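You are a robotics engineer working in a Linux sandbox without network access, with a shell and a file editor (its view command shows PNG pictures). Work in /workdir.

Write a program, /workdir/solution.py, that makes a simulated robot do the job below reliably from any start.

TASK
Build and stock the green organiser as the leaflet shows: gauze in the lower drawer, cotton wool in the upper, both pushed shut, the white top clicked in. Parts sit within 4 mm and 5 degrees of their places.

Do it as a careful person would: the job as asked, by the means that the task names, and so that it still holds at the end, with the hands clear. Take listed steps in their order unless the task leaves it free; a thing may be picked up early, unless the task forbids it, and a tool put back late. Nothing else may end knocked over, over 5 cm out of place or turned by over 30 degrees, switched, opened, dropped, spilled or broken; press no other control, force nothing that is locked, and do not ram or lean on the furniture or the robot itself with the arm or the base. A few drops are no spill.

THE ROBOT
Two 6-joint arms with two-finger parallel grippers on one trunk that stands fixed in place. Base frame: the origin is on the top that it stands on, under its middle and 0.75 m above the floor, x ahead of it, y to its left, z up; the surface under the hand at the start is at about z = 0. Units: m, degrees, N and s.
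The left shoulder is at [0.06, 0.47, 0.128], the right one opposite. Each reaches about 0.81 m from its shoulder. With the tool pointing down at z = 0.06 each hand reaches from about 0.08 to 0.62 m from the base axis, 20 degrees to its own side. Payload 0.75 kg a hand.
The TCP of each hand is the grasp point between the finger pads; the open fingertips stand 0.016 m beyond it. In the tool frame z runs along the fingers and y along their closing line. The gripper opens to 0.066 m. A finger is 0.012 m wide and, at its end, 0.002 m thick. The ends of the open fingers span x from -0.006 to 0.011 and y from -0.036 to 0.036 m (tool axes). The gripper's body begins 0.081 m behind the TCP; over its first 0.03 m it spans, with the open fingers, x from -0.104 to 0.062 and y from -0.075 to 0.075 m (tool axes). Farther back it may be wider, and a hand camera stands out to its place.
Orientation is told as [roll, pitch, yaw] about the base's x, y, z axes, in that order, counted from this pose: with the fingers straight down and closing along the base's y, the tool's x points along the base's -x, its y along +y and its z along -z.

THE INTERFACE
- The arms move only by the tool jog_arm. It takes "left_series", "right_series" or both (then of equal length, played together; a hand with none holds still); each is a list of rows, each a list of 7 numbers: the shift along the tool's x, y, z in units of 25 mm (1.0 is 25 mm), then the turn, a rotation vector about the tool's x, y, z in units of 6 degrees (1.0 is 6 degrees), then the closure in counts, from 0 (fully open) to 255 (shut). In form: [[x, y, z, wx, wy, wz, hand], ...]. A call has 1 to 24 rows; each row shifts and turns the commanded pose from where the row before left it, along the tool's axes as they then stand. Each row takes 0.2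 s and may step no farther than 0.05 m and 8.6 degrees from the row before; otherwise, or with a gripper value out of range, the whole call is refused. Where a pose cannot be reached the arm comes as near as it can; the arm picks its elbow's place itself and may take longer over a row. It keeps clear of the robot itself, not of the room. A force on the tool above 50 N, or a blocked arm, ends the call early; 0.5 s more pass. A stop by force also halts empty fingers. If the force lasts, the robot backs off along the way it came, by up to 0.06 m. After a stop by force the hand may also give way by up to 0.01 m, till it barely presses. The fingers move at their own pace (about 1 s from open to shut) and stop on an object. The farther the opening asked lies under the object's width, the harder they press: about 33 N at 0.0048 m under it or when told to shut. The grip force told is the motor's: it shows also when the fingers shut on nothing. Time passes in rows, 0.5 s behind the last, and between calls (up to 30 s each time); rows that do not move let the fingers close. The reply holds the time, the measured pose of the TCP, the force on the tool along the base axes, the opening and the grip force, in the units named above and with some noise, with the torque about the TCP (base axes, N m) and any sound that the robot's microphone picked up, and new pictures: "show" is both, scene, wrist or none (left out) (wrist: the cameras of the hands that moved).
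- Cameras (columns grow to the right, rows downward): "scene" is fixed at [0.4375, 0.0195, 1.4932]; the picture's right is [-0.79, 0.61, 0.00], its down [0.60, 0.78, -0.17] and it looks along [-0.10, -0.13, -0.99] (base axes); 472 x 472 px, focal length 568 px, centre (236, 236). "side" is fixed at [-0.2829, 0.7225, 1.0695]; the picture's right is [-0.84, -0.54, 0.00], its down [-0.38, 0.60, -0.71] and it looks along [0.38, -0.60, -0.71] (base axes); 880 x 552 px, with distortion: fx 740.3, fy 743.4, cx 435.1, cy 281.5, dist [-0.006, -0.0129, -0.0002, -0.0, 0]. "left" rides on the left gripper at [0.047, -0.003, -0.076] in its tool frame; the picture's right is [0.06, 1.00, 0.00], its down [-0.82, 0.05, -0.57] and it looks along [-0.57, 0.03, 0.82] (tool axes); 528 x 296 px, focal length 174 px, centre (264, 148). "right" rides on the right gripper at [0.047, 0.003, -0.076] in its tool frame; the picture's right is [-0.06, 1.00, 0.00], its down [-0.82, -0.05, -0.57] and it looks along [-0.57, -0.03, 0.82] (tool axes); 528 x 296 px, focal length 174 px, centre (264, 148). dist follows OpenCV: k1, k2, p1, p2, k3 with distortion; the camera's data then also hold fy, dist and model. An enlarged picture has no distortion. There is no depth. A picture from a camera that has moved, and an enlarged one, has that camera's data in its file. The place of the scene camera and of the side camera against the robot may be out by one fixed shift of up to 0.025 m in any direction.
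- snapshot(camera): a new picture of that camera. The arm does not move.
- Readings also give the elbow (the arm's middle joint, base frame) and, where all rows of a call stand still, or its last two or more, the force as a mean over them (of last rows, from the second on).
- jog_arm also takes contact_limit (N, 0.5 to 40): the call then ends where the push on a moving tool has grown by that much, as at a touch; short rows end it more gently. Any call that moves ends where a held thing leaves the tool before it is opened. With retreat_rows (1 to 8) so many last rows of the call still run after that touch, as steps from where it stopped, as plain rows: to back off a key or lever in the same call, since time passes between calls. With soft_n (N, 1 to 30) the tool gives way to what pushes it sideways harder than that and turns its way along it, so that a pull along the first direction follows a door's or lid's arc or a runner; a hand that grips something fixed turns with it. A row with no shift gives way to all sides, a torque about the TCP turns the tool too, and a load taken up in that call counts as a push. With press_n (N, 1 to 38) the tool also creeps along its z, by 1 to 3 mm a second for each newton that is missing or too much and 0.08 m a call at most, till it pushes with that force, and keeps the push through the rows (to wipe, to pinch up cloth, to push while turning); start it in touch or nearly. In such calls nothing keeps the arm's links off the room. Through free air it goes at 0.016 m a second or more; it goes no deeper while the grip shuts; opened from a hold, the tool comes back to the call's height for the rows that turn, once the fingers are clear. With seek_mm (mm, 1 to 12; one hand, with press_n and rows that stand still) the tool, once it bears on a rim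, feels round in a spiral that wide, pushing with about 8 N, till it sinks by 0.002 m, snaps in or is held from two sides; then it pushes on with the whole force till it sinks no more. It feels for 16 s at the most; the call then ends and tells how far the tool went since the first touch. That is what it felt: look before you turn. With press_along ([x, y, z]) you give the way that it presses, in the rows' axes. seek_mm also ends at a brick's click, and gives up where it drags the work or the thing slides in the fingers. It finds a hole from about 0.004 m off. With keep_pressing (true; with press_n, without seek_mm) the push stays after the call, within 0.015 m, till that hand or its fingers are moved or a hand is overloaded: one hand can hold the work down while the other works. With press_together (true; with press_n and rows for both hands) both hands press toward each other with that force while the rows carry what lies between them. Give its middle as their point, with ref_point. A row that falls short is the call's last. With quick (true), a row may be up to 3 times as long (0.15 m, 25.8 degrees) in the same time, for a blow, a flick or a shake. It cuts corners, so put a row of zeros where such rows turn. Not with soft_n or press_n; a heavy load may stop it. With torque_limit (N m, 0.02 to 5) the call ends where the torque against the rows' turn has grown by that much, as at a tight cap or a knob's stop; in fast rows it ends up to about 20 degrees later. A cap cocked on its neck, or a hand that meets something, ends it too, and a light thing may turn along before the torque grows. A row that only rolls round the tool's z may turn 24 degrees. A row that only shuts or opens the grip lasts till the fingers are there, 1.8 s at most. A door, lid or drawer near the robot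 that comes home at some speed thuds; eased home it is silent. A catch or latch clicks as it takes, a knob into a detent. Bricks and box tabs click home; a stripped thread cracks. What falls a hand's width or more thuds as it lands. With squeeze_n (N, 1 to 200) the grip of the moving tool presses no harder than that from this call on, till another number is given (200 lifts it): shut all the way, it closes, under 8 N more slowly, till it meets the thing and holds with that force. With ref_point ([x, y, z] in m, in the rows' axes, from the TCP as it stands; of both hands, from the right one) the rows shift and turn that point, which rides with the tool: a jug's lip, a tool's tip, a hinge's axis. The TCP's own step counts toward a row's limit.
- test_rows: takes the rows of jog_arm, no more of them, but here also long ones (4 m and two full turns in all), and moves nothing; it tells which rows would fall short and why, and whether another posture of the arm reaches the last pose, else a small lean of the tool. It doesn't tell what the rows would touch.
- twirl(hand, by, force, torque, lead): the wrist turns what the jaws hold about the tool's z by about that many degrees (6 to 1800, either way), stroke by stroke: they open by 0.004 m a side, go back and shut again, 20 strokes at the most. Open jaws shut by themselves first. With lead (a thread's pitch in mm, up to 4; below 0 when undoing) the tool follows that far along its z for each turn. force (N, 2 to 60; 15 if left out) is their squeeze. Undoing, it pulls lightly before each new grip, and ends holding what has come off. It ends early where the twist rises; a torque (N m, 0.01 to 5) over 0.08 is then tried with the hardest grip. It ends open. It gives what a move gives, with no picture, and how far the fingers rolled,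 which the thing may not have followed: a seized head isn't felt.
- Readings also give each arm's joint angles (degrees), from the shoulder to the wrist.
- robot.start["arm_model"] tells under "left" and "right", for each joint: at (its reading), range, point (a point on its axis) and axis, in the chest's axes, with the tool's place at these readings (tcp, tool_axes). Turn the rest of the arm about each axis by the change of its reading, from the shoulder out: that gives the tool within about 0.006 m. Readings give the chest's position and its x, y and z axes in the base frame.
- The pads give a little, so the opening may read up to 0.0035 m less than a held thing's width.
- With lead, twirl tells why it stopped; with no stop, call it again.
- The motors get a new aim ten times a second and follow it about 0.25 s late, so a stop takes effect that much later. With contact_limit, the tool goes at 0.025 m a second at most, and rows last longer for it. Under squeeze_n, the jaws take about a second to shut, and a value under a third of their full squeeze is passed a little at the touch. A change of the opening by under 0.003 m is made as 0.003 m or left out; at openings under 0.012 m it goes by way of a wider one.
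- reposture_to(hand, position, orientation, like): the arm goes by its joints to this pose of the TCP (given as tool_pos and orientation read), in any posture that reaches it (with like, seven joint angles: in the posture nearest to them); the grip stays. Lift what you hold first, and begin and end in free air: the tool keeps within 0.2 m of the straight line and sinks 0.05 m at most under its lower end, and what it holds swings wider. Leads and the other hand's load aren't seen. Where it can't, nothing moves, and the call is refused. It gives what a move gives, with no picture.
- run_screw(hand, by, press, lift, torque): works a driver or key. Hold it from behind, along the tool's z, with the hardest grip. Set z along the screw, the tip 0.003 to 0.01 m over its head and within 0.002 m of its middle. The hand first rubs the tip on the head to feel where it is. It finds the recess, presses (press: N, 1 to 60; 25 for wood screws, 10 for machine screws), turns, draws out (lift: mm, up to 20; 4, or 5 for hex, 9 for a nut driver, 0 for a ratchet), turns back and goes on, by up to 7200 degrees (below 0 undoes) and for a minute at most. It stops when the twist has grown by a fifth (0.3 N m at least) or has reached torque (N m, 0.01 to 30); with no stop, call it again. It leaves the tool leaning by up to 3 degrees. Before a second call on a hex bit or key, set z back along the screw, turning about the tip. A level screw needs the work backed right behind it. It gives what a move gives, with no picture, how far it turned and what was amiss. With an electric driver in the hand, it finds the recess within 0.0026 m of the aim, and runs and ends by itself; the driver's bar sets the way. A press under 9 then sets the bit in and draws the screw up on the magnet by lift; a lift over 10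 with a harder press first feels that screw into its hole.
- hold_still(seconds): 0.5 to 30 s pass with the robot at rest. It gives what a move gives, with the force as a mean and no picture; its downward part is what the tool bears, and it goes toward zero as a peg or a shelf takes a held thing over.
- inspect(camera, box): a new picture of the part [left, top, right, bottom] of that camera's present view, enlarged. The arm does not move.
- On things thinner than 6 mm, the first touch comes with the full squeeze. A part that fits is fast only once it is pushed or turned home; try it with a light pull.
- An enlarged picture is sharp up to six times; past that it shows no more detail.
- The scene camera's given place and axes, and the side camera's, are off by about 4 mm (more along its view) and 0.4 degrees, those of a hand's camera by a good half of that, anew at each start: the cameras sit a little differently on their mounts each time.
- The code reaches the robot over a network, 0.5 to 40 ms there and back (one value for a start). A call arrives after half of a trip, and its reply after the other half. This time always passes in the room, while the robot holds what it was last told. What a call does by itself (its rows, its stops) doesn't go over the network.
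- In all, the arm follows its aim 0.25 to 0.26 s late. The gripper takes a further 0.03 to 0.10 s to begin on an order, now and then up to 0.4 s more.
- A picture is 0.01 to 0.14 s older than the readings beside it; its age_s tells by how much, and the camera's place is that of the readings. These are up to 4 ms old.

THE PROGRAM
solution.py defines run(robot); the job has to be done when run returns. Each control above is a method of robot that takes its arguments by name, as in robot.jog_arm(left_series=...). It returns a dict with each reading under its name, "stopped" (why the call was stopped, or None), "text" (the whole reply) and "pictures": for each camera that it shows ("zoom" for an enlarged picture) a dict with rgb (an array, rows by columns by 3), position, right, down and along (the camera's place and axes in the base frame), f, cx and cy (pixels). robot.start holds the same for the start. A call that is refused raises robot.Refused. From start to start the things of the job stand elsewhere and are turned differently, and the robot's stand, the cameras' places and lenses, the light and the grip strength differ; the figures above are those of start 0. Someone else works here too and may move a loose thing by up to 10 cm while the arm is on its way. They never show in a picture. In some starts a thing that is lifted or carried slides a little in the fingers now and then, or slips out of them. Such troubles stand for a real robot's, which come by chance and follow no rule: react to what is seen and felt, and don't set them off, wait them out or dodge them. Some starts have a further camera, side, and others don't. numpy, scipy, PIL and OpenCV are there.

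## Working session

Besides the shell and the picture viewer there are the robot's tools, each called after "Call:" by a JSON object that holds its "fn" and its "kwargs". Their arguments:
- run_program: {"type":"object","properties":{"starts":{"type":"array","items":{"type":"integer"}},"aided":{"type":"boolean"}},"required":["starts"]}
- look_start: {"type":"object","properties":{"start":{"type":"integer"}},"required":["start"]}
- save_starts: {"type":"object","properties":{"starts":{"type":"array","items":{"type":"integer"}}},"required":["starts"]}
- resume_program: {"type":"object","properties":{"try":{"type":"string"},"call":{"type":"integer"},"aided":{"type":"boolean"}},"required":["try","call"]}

Start 0 reads:
time: 0.0
left_tool_pos: [0.3497, 0.0467, 0.2369]
left_orientation: [0.9, 0.5, -0.2]
left_ft_force: [2.1, -2.1, 1.8]
left_ft_torque: [0.08, 0.03, 0.0]
left_gripper_width: 0.0659
left_grip_force: 0.1
left_joint angles: [55.6, 41.5, 0.0, 24.2, 0.0, 115.3, 55.3]
left_elbow: [0.1971, 0.269, 0.3131]
right_tool_pos: [0.3857, -0.3729, 0.2793]
right_orientation: [-0.4, 0.8, 0.1]
right_ft_force: [0.2, 0.0, 0.6]
right_ft_torque: [0.0, 0.01, 0.0]
right_gripper_width: 0.0659
right_grip_force: 0.1
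right_joint angles: [16.6, -2.4, 0.0, 83.0, -0.1, 100.3, 16.5]
right_elbow: [0.105, -0.4572, 0.4302]
chest position: [-0.0001, 0.0, 0.128]
chest axes: [[1.0, 0.0004, 0.0], [-0.0004, 1.0, 0.0], [0.0, 0.0, 1.0]]
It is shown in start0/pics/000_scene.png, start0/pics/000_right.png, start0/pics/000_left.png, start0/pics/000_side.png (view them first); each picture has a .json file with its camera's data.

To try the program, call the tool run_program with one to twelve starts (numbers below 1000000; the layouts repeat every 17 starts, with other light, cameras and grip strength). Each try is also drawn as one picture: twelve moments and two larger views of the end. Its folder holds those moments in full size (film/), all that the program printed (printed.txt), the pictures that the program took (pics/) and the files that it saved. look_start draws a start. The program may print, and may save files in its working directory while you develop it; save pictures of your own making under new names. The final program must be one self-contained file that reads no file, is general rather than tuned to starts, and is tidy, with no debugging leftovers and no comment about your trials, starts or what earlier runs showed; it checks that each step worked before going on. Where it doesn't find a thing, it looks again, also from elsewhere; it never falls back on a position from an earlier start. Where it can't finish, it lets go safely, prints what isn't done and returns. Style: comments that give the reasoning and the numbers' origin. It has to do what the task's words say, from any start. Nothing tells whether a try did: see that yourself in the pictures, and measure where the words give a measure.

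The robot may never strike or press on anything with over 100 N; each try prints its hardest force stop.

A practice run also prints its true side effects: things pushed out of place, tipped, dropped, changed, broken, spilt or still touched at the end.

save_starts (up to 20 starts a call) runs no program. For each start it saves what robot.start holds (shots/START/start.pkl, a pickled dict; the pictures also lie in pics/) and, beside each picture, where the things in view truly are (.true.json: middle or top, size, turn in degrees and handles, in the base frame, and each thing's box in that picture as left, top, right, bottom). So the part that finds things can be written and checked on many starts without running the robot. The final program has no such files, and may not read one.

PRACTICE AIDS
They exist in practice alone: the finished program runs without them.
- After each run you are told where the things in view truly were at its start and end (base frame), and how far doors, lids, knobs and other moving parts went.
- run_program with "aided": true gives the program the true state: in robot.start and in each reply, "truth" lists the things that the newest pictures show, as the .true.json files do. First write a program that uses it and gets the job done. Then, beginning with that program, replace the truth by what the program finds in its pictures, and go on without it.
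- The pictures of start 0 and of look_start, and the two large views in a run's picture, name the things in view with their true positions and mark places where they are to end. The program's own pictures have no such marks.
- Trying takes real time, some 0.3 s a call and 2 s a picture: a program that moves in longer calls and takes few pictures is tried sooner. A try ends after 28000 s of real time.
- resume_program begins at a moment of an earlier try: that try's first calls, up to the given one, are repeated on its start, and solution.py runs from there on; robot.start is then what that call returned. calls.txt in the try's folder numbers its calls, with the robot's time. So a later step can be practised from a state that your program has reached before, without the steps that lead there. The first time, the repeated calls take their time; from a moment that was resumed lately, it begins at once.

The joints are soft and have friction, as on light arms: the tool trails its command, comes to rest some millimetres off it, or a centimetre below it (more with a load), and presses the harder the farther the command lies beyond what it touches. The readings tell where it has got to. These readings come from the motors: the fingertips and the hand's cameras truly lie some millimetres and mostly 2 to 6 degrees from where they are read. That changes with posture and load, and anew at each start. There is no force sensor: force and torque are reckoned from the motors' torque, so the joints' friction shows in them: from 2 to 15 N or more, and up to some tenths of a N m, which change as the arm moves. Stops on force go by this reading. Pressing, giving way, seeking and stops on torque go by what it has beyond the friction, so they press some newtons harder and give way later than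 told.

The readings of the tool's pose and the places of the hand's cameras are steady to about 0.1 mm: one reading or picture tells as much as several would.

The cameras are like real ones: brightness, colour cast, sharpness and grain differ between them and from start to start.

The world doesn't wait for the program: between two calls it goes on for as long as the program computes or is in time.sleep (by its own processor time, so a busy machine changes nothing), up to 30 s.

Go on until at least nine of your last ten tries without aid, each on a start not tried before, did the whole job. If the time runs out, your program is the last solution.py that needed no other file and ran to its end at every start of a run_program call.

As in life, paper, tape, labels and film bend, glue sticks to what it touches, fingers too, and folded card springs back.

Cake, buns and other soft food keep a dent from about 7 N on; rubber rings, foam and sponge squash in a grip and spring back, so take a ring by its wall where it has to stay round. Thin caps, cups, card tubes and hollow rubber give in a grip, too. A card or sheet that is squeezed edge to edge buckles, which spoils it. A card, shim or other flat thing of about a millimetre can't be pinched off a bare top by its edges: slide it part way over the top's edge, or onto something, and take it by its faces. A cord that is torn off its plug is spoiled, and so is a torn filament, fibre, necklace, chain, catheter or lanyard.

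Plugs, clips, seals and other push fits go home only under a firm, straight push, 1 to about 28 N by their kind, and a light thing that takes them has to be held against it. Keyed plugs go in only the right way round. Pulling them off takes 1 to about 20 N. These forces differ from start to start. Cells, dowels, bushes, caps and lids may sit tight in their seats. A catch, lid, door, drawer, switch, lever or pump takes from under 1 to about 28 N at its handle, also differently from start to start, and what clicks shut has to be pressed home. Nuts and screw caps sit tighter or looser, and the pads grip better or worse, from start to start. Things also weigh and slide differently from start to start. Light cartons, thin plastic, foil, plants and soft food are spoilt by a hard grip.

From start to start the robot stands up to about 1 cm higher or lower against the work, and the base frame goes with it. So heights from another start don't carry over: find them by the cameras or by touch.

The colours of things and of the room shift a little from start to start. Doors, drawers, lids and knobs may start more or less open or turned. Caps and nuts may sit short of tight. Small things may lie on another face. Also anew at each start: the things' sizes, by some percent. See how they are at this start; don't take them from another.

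```bash
cd /workdir && ls -laR . | head -50 && cat start0/pics/*.json
```

```text
.:
total 16
drwxr-xr-x  4 agent agent 4096 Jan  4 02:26 .
drwxr-xr-x 22 root  root  4096 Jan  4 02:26 ..
drwxr-xr-x  2 agent agent 4096 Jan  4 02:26 pics
drwxr-xr-x  3 agent agent 4096 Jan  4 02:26 start0

./pics:
total 8
drwxr-xr-x 2 agent agent 4096 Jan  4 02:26 .
drwxr-xr-x 4 agent agent 4096 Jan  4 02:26 ..

./start0:
total 12
drwxr-xr-x 3 agent agent 4096 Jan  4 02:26 .
drwxr-xr-x 4 agent agent 4096 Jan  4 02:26 ..
drwxr-xr-x 2 agent agent 4096 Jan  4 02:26 pics

./start0/pics:
total 1408
drwxr-xr-x 2 agent agent   4096 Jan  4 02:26 .
drwxr-xr-x 3 agent agent   4096 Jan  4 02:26 ..
-rw-r--r-- 1 agent agent    198 Jan  1  1970 000_left.json
-rw-r--r-- 1 agent agent 237521 Jan  1  1970 000_left.png
-rw-r--r-- 1 agent agent    201 Jan  1  1970 000_right.json
-rw-r--r-- 1 agent agent 211527 Jan  1  1970 000_right.png
-rw-r--r-- 1 agent agent    193 Jan  1  1970 000_scene.json
-rw-r--r-- 1 agent agent 385158 Jan  1  1970 000_scene.png
-rw-r--r-- 1 agent agent    274 Jan  1  1970 000_side.json
-rw-r--r-- 1 agent agent 577331 Jan  1  1970 000_side.png
{"position": [0.3032, 0.0432, 0.3129], "right": [-0.0569, 0.9983, 0.0155], "down": [0.8216, 0.0379, 0.5688], "along": [0.5672, 0.0451, -0.8224], "f": 174.4, "cx": 264.0, "cy": 148.0, "age_s": 0.027}{"position": [0.3402, -0.3686, 0.3559], "right": [0.0564, 0.9984, -0.0068], "down": [0.8244, -0.0427, 0.5645], "along": [0.5633, -0.0374, -0.8254], "f": 174.4, "cx": 264.0, "cy": 148.0, "age_s": 0.041}{"position": [0.4375, 0.0195, 1.4932], "right": [-0.7939, 0.608, 0.0], "down": [0.5997, 0.783, -0.165], "along": [-0.1003, -0.131, -0.9863], "f": 568.5, "cx": 236.0, "cy": 236.0, "age_s": 0.06}{"position": [-0.2829, 0.7225, 1.0695], "right": [-0.843, -0.538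, 0.0], "down": [-0.3802, 0.5957, -0.7076], "along": [0.3807, -0.5964, -0.7067], "f": 740.3, "cx": 435.1, "cy": 281.5, "fy": 743.4, "dist": [-0.006, -0.0129, -0.0002, -0.0, 0], "model": "radial", "age_s": 0.07}
```

View /workdir/start0/pics/000_scene.png

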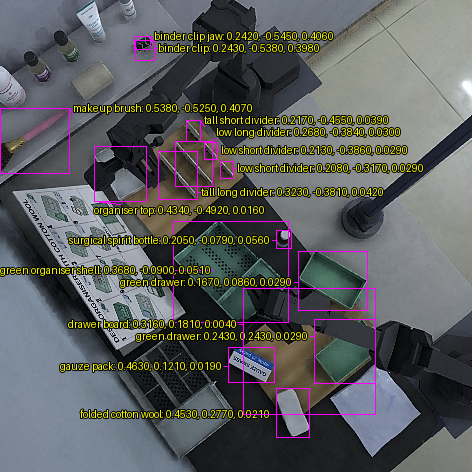

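View /workdir/start0/pics/000_side.png

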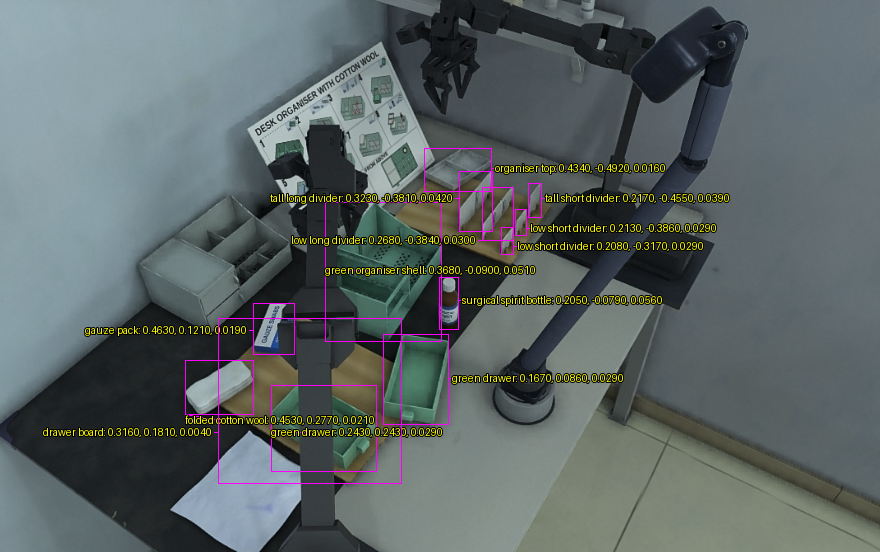

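View /workdir/start0/pics/000_left.png

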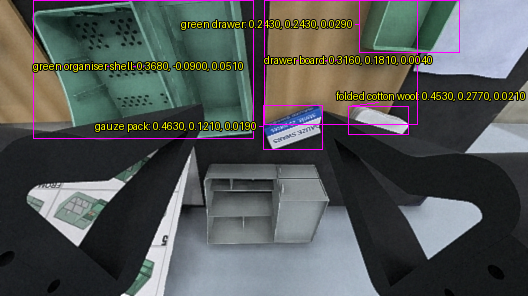

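View /workdir/start0/pics/000_right.png

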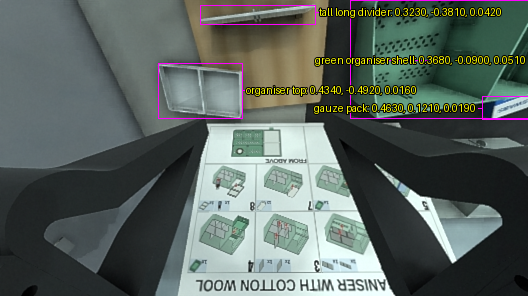

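Call:
{"fn": "save_starts", "kwargs": {"starts": [0,1,2,3,4,5,6,7,8,9,10,11,12,13,14,15,16]}}

```text
shots/0: start.pkl, pics/000_scene.true.json, pics/000_right.true.json, pics/000_left.true.json, pics/000_side.true.json
shots/1: start.pkl, pics/000_scene.true.json, pics/000_right.true.json, pics/000_left.true.json, pics/000_side.true.json
shots/2: start.pkl, pics/000_scene.true.json, pics/000_right.true.json, pics/000_left.true.json, pics/000_side.true.json
shots/3: start.pkl, pics/000_scene.true.json, pics/000_right.true.json, pics/000_left.true.json, pics/000_side.true.json
shots/4: start.pkl, pics/000_scene.true.json, pics/000_right.true.json, pics/000_left.true.json, pics/000_side.true.json
shots/5: start.pkl, pics/000_scene.true.json, pics/000_right.true.json, pics/000_left.true.json, pics/000_side.true.json
shots/6: start.pkl, pics/000_scene.true.json, pics/000_right.true.json, pics/000_left.true.json, pics/000_side.true.json
shots/7: start.pkl, pics/000_scene.true.json, pics/000_right.true.json, pics/000_left.true.json, pics/000_side.true.json
shots/8: start.pkl, pics/000_scene.true.json, pics/000_right.true.json, pics/000_left.true.json, pics/000_side.true.json
shots/9: start.pkl, pics/000_scene.true.json, pics/000_right.true.json, pics/000_left.true.json, pics/000_side.true.json
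shots/10: start.pkl, pics/000_scene.true.json, pics/000_right.true.json, pics/000_left.true.json, pics/000_side.true.json
shots/11: start.pkl, pics/000_scene.true.json, pics/000_right.true.json, pics/000_left.true.json, pics/000_side.true.json
shots/12: start.pkl, pics/000_scene.true.json, pics/000_right.true.json, pics/000_left.true.json, pics/000_side.true.json
shots/13: start.pkl, pics/000_scene.true.json, pics/000_right.true.json, pics/000_left.true.json, pics/000_side.true.json
shots/14: start.pkl, pics/000_scene.true.json, pics/000_right.true.json, pics/000_left.true.json, pics/000_side.true.json
shots/15: start.pkl, pics/000_scene.true.json, pics/000_right.true.json, pics/000_left.true.json, pics/000_side.true.json
shots/16: start.pkl, pics/000_scene.true.json, pics/000_right.true.json, pics/000_left.true.json, pics/000_side.true.json
```

```bash
cd /workdir && nproc && free -g && python3 -V && python3 -c "import cv2,numpy,scipy;print(cv2.__version__,numpy.__version__,scipy.__version__)"; pip list 2>/dev/null; which gcc g++ cc
```

```text
2
               total        used        free      shared  buff/cache   available
Mem:               3           0           3           0           0           3
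Swap:              0           0           0
Python 3.13.15
4.12.0 2.3.5 1.16.1which: no gcc in (/usr/local/sbin:/usr/local/bin:/usr/sbin:/usr/bin:/sbin:/bin)
which: no g++ in (/usr/local/sbin:/usr/local/bin:/usr/sbin:/usr/bin:/sbin:/bin)
which: no cc in (/usr/local/sbin:/usr/local/bin:/usr/sbin:/usr/bin:/sbin:/bin)
```

```bash
cd /workdir && ls -R shots/0 shots/1; cat shots/0/pics/000_scene.true.json; echo; python3 -c "
import pickle
d=pickle.load(open('shots/0/start.pkl','rb'))
for k,v in d.items():
    if k=='pictures':
        for c,p in v.items():
            print(c,{a:(b if a!='rgb' else b.shape) for a,b in p.items()})
    else: print(k,v)
"; python3 -m pip list 2>/dev/null; ls /usr/local/lib/python3.13/site-packages
```

```text
shots/0:
pics
start.pkl

shots/0/pics:
000_left.json
000_left.png
000_left.true.json
000_right.json
000_right.png
000_right.true.json
000_scene.json
000_scene.png
000_scene.true.json
000_side.json
000_side.png
000_side.true.json

shots/1:
pics
start.pkl

shots/1/pics:
000_left.json
000_left.png
000_left.true.json
000_right.json
000_right.png
000_right.true.json
000_scene.json
000_scene.png
000_scene.true.json
000_side.json
000_side.png
000_side.true.json
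{"time_s": 0.0, "things": [{"name": "green organiser shell", "centre": [0.368, -0.09, 0.051], "size": [0.245, 0.155, 0.102], "yaw": -82.0, "tilt": 0, "foot_top_z": [0.0, 0.102], "box": [173, 221, 288, 322]}, {"name": "tall long divider", "centre": [0.323, -0.381, 0.042], "size": [0.148, 0.01, 0.067], "yaw": -86.0, "tilt": 1, "foot_top_z": [0.008, 0.075], "box": [158, 151, 197, 199]}, {"name": "low long divider", "centre": [0.268, -0.384, 0.03], "size": [0.148, 0.01, 0.044], "yaw": -86.0, "tilt": 0, "foot_top_z": [0.008, 0.053], "box": [175, 141, 212, 186]}, {"name": "tall short divider", "centre": [0.217, -0.455, 0.039], "size": [0.053, 0.003, 0.061], "yaw": -86.0, "tilt": 0, "foot_top_z": [0.008, 0.069], "box": [186, 120, 200, 141]}, {"name": "low short divider", "centre": [0.208, -0.317, 0.029], "size": [0.049, 0.003, 0.041], "yaw": -86.0, "tilt": 0, "foot_top_z": [0.008, 0.049], "box": [220, 161, 233, 178]}, {"name": "low short divider", "centre": [0.213, -0.386, 0.029], "size": [0.049, 0.003, 0.041], "yaw": -86.0, "tilt": 0, "foot_top_z": [0.008, 0.049], "box": [204, 142, 217, 159]}, {"name": "surgical spirit bottle", "centre": [0.205, -0.079, 0.056], "size": [0.035, 0.035, 0.112], "yaw": 8.0, "tilt": 0, "foot_top_z": [0.0, 0.112], "box": [276, 230, 291, 248]}, {"name": "green drawer", "centre": [0.243, 0.243, 0.029], "size": [0.085, 0.164, 0.04], "yaw": -90.0, "tilt": 0, "foot_top_z": [0.009, 0.049], "box": [314, 319, 375, 383]}, {"name": "green drawer", "centre": [0.167, 0.086, 0.029], "size": [0.085, 0.164, 0.04], "yaw": -158.0, "tilt": 0, "foot_top_z": [0.009, 0.049], "box": [298, 251, 367, 310]}, {"name": "gauze pack", "centre": [0.463, 0.121, 0.019], "size": [0.05, 0.108, 0.02], "yaw": -155.0, "tilt": 0, "foot_top_z": [0.009, 0.029], "box": [228, 347, 274, 382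]}, {"name": "folded cotton wool", "centre": [0.453, 0.277, 0.021], "size": [0.049, 0.108, 0.025], "yaw": 165.0, "tilt": 0, "foot_top_z": [0.009, 0.033], "box": [276, 388, 309, 437]}, {"name": "organiser top", "centre": [0.434, -0.492, 0.016], "size": [0.086, 0.148, 0.017], "yaw": -6.0, "tilt": 6, "foot_top_z": [0.0, 0.032], "box": [94, 146, 146, 201]}, {"name": "binder clip", "centre": [0.243, -0.538, 0.398], "size": [0.031, 0.048, 0.017], "yaw": -9.0, "tilt": 0, "foot_top_z": [0.389, 0.406], "box": [135, 40, 154, 60]}, {"name": "binder clip jaw", "centre": [0.242, -0.545, 0.406], "moves": "turns", "axis": [-0.99, 0.16, 0.0], "pivot": [0.242, -0.544, 0.406], "now": -0.0, "shut_open": [0.0, 40.0], "box": [134, 36, 150, 49]}, {"name": "drawer board", "centre": [0.316, 0.181, 0.004], "size": [0.237, 0.323, 0.009], "yaw": -90.0, "tilt": 0, "foot_top_z": [0.0, 0.009], "box": [243, 288, 375, 414]}, {"name": "makeup brush", "centre": [0.538, -0.525, 0.407], "size": [0.185, 0.034, 0.034], "yaw": 1.0, "tilt": 0, "foot_top_z": [0.39, 0.423], "box": [0, 108, 69, 173]}]}
stopped None
text time: 0.0
left_tool_pos: [0.3497, 0.0467, 0.2369]
left_orientation: [0.9, 0.5, -0.2]
left_ft_force: [2.1, -2.1, 1.8]
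left_ft_torque: [0.08, 0.03, 0.0]
left_gripper_width: 0.0659
left_grip_force: 0.1
left_joint angles: [55.6, 41.5, 0.0, 24.2, 0.0, 115.3, 55.3]
left_elbow: [0.1971, 0.269, 0.3131]
right_tool_pos: [0.3857, -0.3729, 0.2793]
right_orientation: [-0.4, 0.8, 0.1]
right_ft_force: [0.2, 0.0, 0.6]
right_ft_torque: [0.0, 0.01, 0.0]
right_gripper_width: 0.0659
right_grip_force: 0.1
right_joint angles: [16.6, -2.4, 0.0, 83.0, -0.1, 100.3, 16.5]
right_elbow: [0.105, -0.4572, 0.4302]
chest position: [-0.0001, 0.0, 0.128]
chest axes: [[1.0, 0.0004, 0.0], [-0.0004, 1.0, 0.0], [0.0, 0.0, 1.0]]
time 0.0
left_tool_pos [0.3497, 0.0467, 0.2369]
left_orientation [0.9, 0.5, -0.2]
left_ft_force [2.1, -2.1, 1.8]
left_ft_torque [0.08, 0.03, 0.0]
left_gripper_width 0.0659
left_grip_force 0.1
left_joint angles [55.6, 41.5, 0.0, 24.2, 0.0, 115.3, 55.3]
left_elbow [0.1971, 0.269, 0.3131]
right_tool_pos [0.3857, -0.3729, 0.2793]
right_orientation [-0.4, 0.8, 0.1]
right_ft_force [0.2, 0.0, 0.6]
right_ft_torque [0.0, 0.01, 0.0]
right_gripper_width 0.0659
right_grip_force 0.1
right_joint angles [16.6, -2.4, 0.0, 83.0, -0.1, 100.3, 16.5]
right_elbow [0.105, -0.4572, 0.4302]
chest position [-0.0001, 0.0, 0.128]
chest axes [[1.0, 0.0004, 0.0], [-0.0004, 1.0, 0.0], [0.0, 0.0, 1.0]]
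scene {'position': array([0.4375, 0.0195, 1.4932]), 'right': array([-0.7939,  0.608 ,  0.    ]), 'down': array([ 0.5997,  0.783 , -0.165 ]), 'along': array([-0.1003, -0.131 , -0.9863]), 'f': 568.5, 'cx': 236.0, 'cy': 236.0, 'age_s': 0.06, 'rgb': (472, 472, 3)}
right {'position': array([ 0.3402, -0.3686,  0.3559]), 'right': array([ 0.0564,  0.9984, -0.0068]), 'down': array([ 0.8244, -0.0427,  0.5645]), 'along': array([ 0.5633, -0.0374, -0.8254]), 'f': 174.4, 'cx': 264.0, 'cy': 148.0, 'age_s': 0.041, 'rgb': (296, 528, 3)}
left {'position': array([0.3032, 0.0432, 0.3129]), 'right': array([-0.0569,  0.9983,  0.0155]), 'down': array([0.8216, 0.0379, 0.5688]), 'along': array([ 0.5672,  0.0451, -0.8224]), 'f': 174.4, 'cx': 264.0, 'cy': 148.0, 'age_s': 0.027, 'rgb': (296, 528, 3)}
side {'position': array([-0.2829,  0.7225,  1.0695]), 'right': array([-0.843, -0.538,  0.   ]), 'down': array([-0.3802,  0.5957, -0.7076]), 'along': array([ 0.3807, -0.5964, -0.7067]), 'f': 740.3, 'cx': 435.1, 'cy': 281.5, 'fy': 743.4, 'dist': array([-0.006 , -0.0129, -0.0002, -0.    ,  0.    ]), 'model': 'radial', 'age_s': 0.07, 'rgb': (552, 880, 3)}
```

```bash
cd /workdir && python3 -c "
import json,pickle,glob
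for s in range(17):
    d=pickle.load(open(f'shots/{s}/start.pkl','rb'))
    print('==',s,'L',d['left_tool_pos'],'R',d['right_tool_pos'],'scene',d['scene']['position'],d['scene']['along'],d['scene']['f'],d['scene']['rgb'].shape,'side',d.get('side',{}).get('position'), d['arm_model']['left']['point'][0],d['arm_model']['right']['point'][0],d['chest position'])
    seen={}
    for f in glob.glob(f'shots/{s}/pics/*.true.json'):
        for t in json.load(open(f))['things']:
            seen[(t['name'],tuple(t['centre']))]=t
    for k,t in sorted(seen.items()):
        print('   ',t['name'],t['centre'],t.get('size'),t.get('yaw'),t.get('tilt'),t.get('foot_top_z'))
" > all_truth.txt; head -120 all_truth.txt; python3 -c "import sys;print(sys.path)"
```

```text
  File "<string>", line 5, in <module>
    print('==',s,'L',d['left_tool_pos'],'R',d['right_tool_pos'],'scene',d['scene']['position'],d['scene']['along'],d['scene']['f'],d['scene']['rgb'].shape,'side',d.get('side',{}).get('position'), d['arm_model']['left']['point'][0],d['arm_model']['right']['point'][0],d['chest position'])
                                                                        ~^^^^^^^^^
KeyError: 'scene'
```

```bash
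cd /workdir && mkdir -p v && python3 -c "
import pickle,cv2,numpy as np
ims=[]
for s in range(17):
    d=pickle.load(open(f'shots/{s}/start.pkl','rb'))
    im=cv2.resize(d['scene']['rgb'][:,:,::-1].copy(),(472,472))
    cv2.putText(im,str(s),(5,25),0,0.9,(0,255,255),2)
    ims.append(im)
ims+= [np.zeros_like(ims[0])]
cv2.imwrite('v/sc_a.png',np.vstack([np.hstack(ims[i*3:i*3+3]) for i in range(3)]))
cv2.imwrite('v/sc_b.png',np.vstack([np.hstack(ims[9+i*3:9+i*3+3]) for i in range(3)]))
"
```

```text
Traceback (most recent call last):
  File "<string>", line 6, in <module>
    im=cv2.resize(d['scene']['rgb'][:,:,::-1].copy(),(472,472))
                  ~^^^^^^^^^
KeyError: 'scene'
```

```bash
cd /workdir && python3 -c "
import json,pickle,glob
for s in range(17):
    d=pickle.load(open(f'shots/{s}/start.pkl','rb'));p=d['pictures']
    print('==',s,'L',d['left_tool_pos'],'R',d['right_tool_pos'],'scene',p['scene']['position'],p['scene']['along'],p['scene']['f'],p['scene']['rgb'].shape,'side',p.get('side',{}).get('position'), d['arm_model']['left']['point'][0],d['arm_model']['right']['point'][0],d['chest position'])
    seen={}
    for f in glob.glob(f'shots/{s}/pics/*.true.json'):
        for t in json.load(open(f))['things']:
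            seen[(t['name'],tuple(t['centre']))]=t
    for k,t in sorted(seen.items()):
        print('   ',t['name'],t['centre'],t.get('size'),t.get('yaw'),t.get('tilt'),t.get('foot_top_z'))
" > all_truth.txt; grep == all_truth.txt; grep -E "shell" all_truth.txt; grep "organiser top" all_truth.txt; grep bottle all_truth.txt; awk -F'[' '{print $1}' all_truth.txt | grep -v == | sort | uniq -c
```

```text
== 0 L [0.3497, 0.0467, 0.2369] R [0.3857, -0.3729, 0.2793] scene [0.4375 0.0195 1.4932] [-0.1003 -0.131  -0.9863] 568.5 (472, 472, 3) side [-0.2829  0.7225  1.0695] [0.06, 0.47, -0.048] [0.06, -0.47, -0.048] [-0.0001, 0.0, 0.128]
== 1 L [0.3946, 0.4712, 0.2026] R [0.2851, -0.3056, 0.3475] scene [ 0.0561 -0.0888  1.1421] [ 0.1603  0.0069 -0.987 ] 351.1 (472, 472, 3) side [-0.0638  0.5104  0.9405] [0.06, 0.47, -0.048] [0.06, -0.47, -0.048] [-0.0, -0.0001, 0.1281]
== 2 L [0.3952, 0.4705, 0.203] R [0.3127, -0.2785, 0.337] scene [-0.0772 -0.1155  1.1604] [ 0.3282  0.0586 -0.9428] 421.3 (472, 472, 3) side [-0.5601  1.176   1.1455] [0.06, 0.47, -0.048] [0.06, -0.47, -0.048] [0.0001, 0.0001, 0.1281]
== 3 L [0.3451, 0.0692, 0.2393] R [0.3595, -0.2859, 0.2421] scene [ 0.0818 -0.2544  1.1297] [ 0.1903  0.0839 -0.9781] 473.9 (472, 472, 3) side [-0.1544  0.6219  0.6805] [0.06, 0.47, -0.048] [0.06, -0.47, -0.048] [0.0, -0.0002, 0.128]
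== 4 L [0.35, 0.042, 0.236] R [0.309, -0.2823, 0.3084] scene [0.0271 0.1889 1.0399] [ 0.262  -0.2853 -0.9219] 366.3 (472, 472, 3) side [-0.3348  0.831   0.8558] [0.06, 0.47, -0.048] [0.06, -0.47, -0.048] [-0.0, -0.0002, 0.128]
== 5 L [0.3369, 0.1036, 0.2293] R [0.3207, -0.1482, 0.2732] scene [ 0.4133 -0.2535  1.1379] [-0.0279  0.1848 -0.9824] 517.4 (472, 472, 3) side [-0.061   0.4822  0.933 ] [0.06, 0.47, -0.048] [0.06, -0.47, -0.048] [-0.0001, 0.0001, 0.1279]
== 6 L [0.343, 0.0771, 0.2311] R [0.2741, -0.2239, 0.3137] scene [-0.1982  0.0024  1.3924] [ 0.3888 -0.0724 -0.9185] 600.7 (472, 472, 3) side [-0.4849  0.5588  1.0351] [0.06, 0.47, -0.048] [0.06, -0.47, -0.048] [0.0, -0.0, 0.128]
== 7 L [0.3965, 0.4699, 0.2746] R [0.2941, -0.2979, 0.2798] scene [0.0378 0.1502 1.1823] [ 0.2822 -0.1896 -0.9404] 372.9 (472, 472, 3) side [-0.4016  0.6125  1.2321] [0.06, 0.47, -0.048] [0.06, -0.47, -0.048] [0.0001, 0.0001, 0.128]
== 8 L [0.3487, 0.0532, 0.2291] R [0.2803, -0.3104, 0.3448] scene [-0.0573  0.1207  1.4265] [ 0.2433 -0.1963 -0.9499] 599.4 (472, 472, 3) side [-0.1922  0.4503  0.8128] [0.06, 0.47, -0.048] [0.06, -0.47, -0.048] [0.0001, -0.0002, 0.128]
== 9 L [0.2863, 0.035, 0.2614] R [0.3391, -0.2446, 0.2396] scene [ 0.0797 -0.0445  1.1249] [ 0.2367 -0.1145 -0.9648] 403.4 (472, 472, 3) side [0.5113 0.6736 0.7161] [0.06, 0.47, -0.048] [0.06, -0.47, -0.048] [-0.0001, 0.0, 0.1281]
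== 10 L [0.2864, 0.0303, 0.2611] R [0.2686, -0.2299, 0.3124] scene [ 0.3932 -0.1356  1.0996] [-0.0322 -0.0112 -0.9994] 457.0 (472, 472, 3) side [-0.2275  0.3304  0.7814] [0.06, 0.47, -0.048] [0.06, -0.47, -0.048] [0.0002, -0.0001, 0.1281]
== 11 L [0.3966, 0.4694, 0.2979] R [0.3297, -0.3479, 0.3021] scene [-0.0956  0.1678  1.1295] [ 0.3975 -0.2018 -0.8951] 346.1 (472, 472, 3) side [-0.1302  0.7469  1.2628] [0.06, 0.47, -0.048] [0.06, -0.47, -0.048] [-0.0001, -0.0, 0.1279]
== 12 L [0.3504, 0.0409, 0.2353] R [0.2773, -0.2192, 0.3229] scene [ 0.0379 -0.0436  1.0733] [ 0.2297 -0.092  -0.9689] 425.4 (472, 472, 3) side [-0.0702  0.6362  1.1818] [0.06, 0.47, -0.048] [0.06, -0.47, -0.048] [0.0001, -0.0002, 0.1281]
== 13 L [0.2813, 0.0621, 0.2723] R [0.3026, -0.1828, 0.2909] scene [0.0492 0.0624 1.0954] [ 0.1902 -0.1956 -0.9621] 455.2 (472, 472, 3) side [-0.2586  0.5862  1.1812] [0.06, 0.47, -0.048] [0.06, -0.47, -0.048] [0.0001, -0.0, 0.1281]
== 14 L [0.3962, 0.4694, 0.2645] R [0.3095, -0.3971, 0.2698] scene [-0.0756  0.1337  1.1249] [ 0.3806 -0.2061 -0.9015] 329.8 (472, 472, 3) side [-0.5175  1.5908  1.5492] [0.06, 0.47, -0.048] [0.06, -0.47, -0.048] [-0.0001, 0.0, 0.1278]
== 15 L [0.3951, 0.4708, 0.2033] R [0.2838, -0.3409, 0.3613] scene [-0.0501  0.1458  1.1313] [ 0.3056 -0.2102 -0.9287] 348.2 (472, 472, 3) side [-0.3703  0.7437  1.1134] [0.06, 0.47, -0.048] [0.06, -0.47, -0.048] [-0.0, 0.0001, 0.1279]
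== 16 L [0.3949, 0.4697, 0.2029] R [0.2917, -0.3611, 0.3613] scene [0.04   0.1002 1.248 ] [ 0.2437 -0.1551 -0.9574] 395.9 (472, 472, 3) side [-0.117   0.6708  0.9292] [0.06, 0.47, -0.048] [0.06, -0.47, -0.048] [-0.0, 0.0001, 0.1279]
    green organiser shell [0.368, -0.09, 0.051] [0.245, 0.155, 0.102] -82.0 0 [0.0, 0.102]
    green organiser shell [0.387, -0.067, 0.049] [0.244, 0.154, 0.102] -89.0 0 [-0.001, 0.1]
    green organiser shell [0.427, -0.088, 0.049] [0.245, 0.155, 0.102] -81.0 0 [-0.002, 0.1]
    green organiser shell [0.419, -0.051, 0.055] [0.272, 0.172, 0.113] -88.0 0 [-0.001, 0.112]
    green organiser shell [0.36, -0.057, 0.05] [0.246, 0.155, 0.102] -86.0 0 [-0.001, 0.101]
    green organiser shell [0.432, -0.032, 0.043] [0.249, 0.158, 0.104] -77.0 0 [-0.009, 0.095]
    green organiser shell [0.402, -0.008, 0.047] [0.266, 0.168, 0.111] -85.0 0 [-0.009, 0.102]
    green organiser shell [0.41, -0.037, 0.048] [0.251, 0.159, 0.105] -95.0 0 [-0.004, 0.101]
    green organiser shell [0.397, -0.074, 0.043] [0.244, 0.154, 0.102] -90.0 0 [-0.008, 0.093]
    green organiser shell [0.398, -0.109, 0.052] [0.253, 0.16, 0.105] -99.0 0 [0.0, 0.105]
    green organiser shell [0.372, -0.062, 0.048] [0.244, 0.154, 0.102] -88.0 0 [-0.003, 0.099]
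    green organiser shell [0.402, -0.09, 0.056] [0.271, 0.171, 0.113] -93.0 0 [-0.001, 0.112]
    green organiser shell [0.408, -0.106, 0.049] [0.244, 0.155, 0.102] -104.0 0 [-0.002, 0.1]
    green organiser shell [0.408, -0.037, 0.047] [0.256, 0.162, 0.107] -76.0 0 [-0.006, 0.101]
    green organiser shell [0.381, -0.144, 0.053] [0.253, 0.16, 0.105] -92.0 0 [0.0, 0.105]
    green organiser shell [0.386, -0.1, 0.051] [0.269, 0.17, 0.112] -85.0 0 [-0.005, 0.107]
    green organiser shell [0.396, -0.084, 0.052] [0.274, 0.174, 0.114] -94.0 0 [-0.006, 0.109]
    organiser top [0.434, -0.492, 0.016] [0.086, 0.148, 0.017] -6.0 6 [0.0, 0.032]
    organiser top [0.434, -0.397, 0.015] [0.086, 0.147, 0.017] -160.0 0 [0.007, 0.024]
    organiser top [0.072, -0.267, 0.006] [0.086, 0.148, 0.017] -15.0 0 [-0.002, 0.015]
    organiser top [0.482, -0.418, 0.017] [0.096, 0.164, 0.019] 154.0 0 [0.008, 0.027]
    organiser top [0.438, -0.367, 0.015] [0.087, 0.148, 0.017] 78.0 0 [0.007, 0.024]
    organiser top [0.539, -0.392, 0.008] [0.088, 0.151, 0.017] 16.0 0 [0.0, 0.017]
    organiser top [0.488, -0.375, 0.009] [0.094, 0.161, 0.018] 171.0 0 [0.0, 0.019]
    organiser top [0.464, -0.438, 0.013] [0.089, 0.152, 0.017] -172.0 0 [0.005, 0.022]
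    organiser top [0.413, -0.475, 0.007] [0.086, 0.147, 0.017] -101.0 8 [-0.008, 0.022]
    organiser top [0.417, -0.479, 0.017] [0.089, 0.153, 0.017] -12.0 0 [0.008, 0.025]
    organiser top [0.488, -0.397, 0.014] [0.086, 0.147, 0.017] 15.0 0 [0.005, 0.022]
    organiser top [0.449, -0.407, 0.018] [0.095, 0.164, 0.018] 31.0 0 [0.009, 0.027]
    organiser top [0.054, -0.22, 0.006] [0.086, 0.148, 0.017] 174.0 0 [-0.002, 0.015]
    organiser top [0.491, -0.359, 0.011] [0.09, 0.155, 0.017] -179.0 0 [0.003, 0.02]
    organiser top [0.425, -0.45, 0.017] [0.089, 0.153, 0.017] -30.0 0 [0.009, 0.026]
    organiser top [0.508, -0.366, 0.013] [0.095, 0.163, 0.018] 14.0 0 [0.004, 0.023]
    organiser top [0.44, -0.489, 0.013] [0.097, 0.166, 0.019] 26.0 0 [0.004, 0.022]
    surgical spirit bottle [0.205, -0.079, 0.056] [0.035, 0.035, 0.112] 8.0 0 [0.0, 0.112]
    surgical spirit bottle [0.277, -0.481, 0.055] [0.035, 0.035, 0.112] 156.0 0 [-0.001, 0.11]
    surgical spirit bottle [0.526, -0.538, 0.015] [0.035, 0.035, 0.112] 17.0 90 [-0.005, 0.035]
    surgical spirit bottle [0.362, -0.242, 0.07] [0.039, 0.039, 0.125] 6.0 0 [0.008, 0.133]
    surgical spirit bottle [0.457, -0.243, 0.063] [0.035, 0.035, 0.113] 3.0 0 [0.007, 0.12]
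    surgical spirit bottle [0.56, 0.076, 0.049] [0.036, 0.036, 0.114] 80.0 0 [-0.009, 0.106]
    surgical spirit bottle [0.526, -0.091, 0.052] [0.038, 0.038, 0.122] 155.0 0 [-0.009, 0.113]
    surgical spirit bottle [0.129, -0.292, 0.054] [0.036, 0.036, 0.115] -48.0 0 [-0.004, 0.111]
    surgical spirit bottle [0.373, -0.294, 0.057] [0.035, 0.035, 0.112] 154.0 0 [0.001, 0.113]
    surgical spirit bottle [0.59, 0.078, 0.058] [0.036, 0.036, 0.116] 104.0 0 [0.0, 0.115]
    surgical spirit bottle [0.501, -0.043, 0.053] [0.035, 0.035, 0.112] -103.0 0 [-0.003, 0.109]
    oil dropper bottle [0.394, -0.6, 0.432] [0.034, 0.034, 0.085] -175.0 0 [0.389, 0.475]
    surgical spirit bottle [0.477, -0.271, 0.071] [0.039, 0.039, 0.124] -85.0 0 [0.009, 0.133]
    surgical spirit bottle [0.196, -0.024, 0.054] [0.035, 0.035, 0.112] -29.0 0 [-0.002, 0.11]
    surgical spirit bottle [0.283, -0.159, 0.053] [0.037, 0.037, 0.118] 8.0 0 [-0.006, 0.111]
    surgical spirit bottle [0.224, -0.243, 0.058] [0.036, 0.036, 0.116] 149.0 0 [0.0, 0.116]
    surgical spirit bottle [0.215, -0.361, 0.057] [0.039, 0.039, 0.124] 41.0 0 [-0.005, 0.119]
    surgical spirit bottle [0.098, -0.297, 0.057] [0.039, 0.039, 0.126] 65.0 0 [-0.006, 0.12]
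     17     binder clip 
     13     binder clip jaw 
      4     clear tape 
      9     divider board 
     10     drawer board 
     17     folded cotton wool 
     17     gauze pack 
      4     glue stick 
     34     green drawer 
     17     green organiser shell 
     17     low long divider 
     34     low short divider 
      1     makeup brush 
      3     muscle gel tube 
      1     oil dropper bottle 
     17     organiser top 
     17     surgical spirit bottle 
     17     tall long divider 
     17     tall short divider 
      6     white plastic pouch 
```

```bash
cd /workdir && mkdir -p v && python3 -c "
import pickle,cv2,numpy as np
ims=[]
for s in range(17):
    d=pickle.load(open(f'shots/{s}/start.pkl','rb'))['pictures']
    im=cv2.resize(d['scene']['rgb'][:,:,::-1].copy(),(472,472))
    cv2.putText(im,str(s),(5,25),0,0.9,(0,255,255),2)
    ims.append(im)
ims+= [np.zeros_like(ims[0])]
cv2.imwrite('v/sc_a.png',np.vstack([np.hstack(ims[i*3:i*3+3]) for i in range(3)]))
cv2.imwrite('v/sc_b.png',np.vstack([np.hstack(ims[9+i*3:9+i*3+3]) for i in range(3)]))
"
```

```text
(no output)
```

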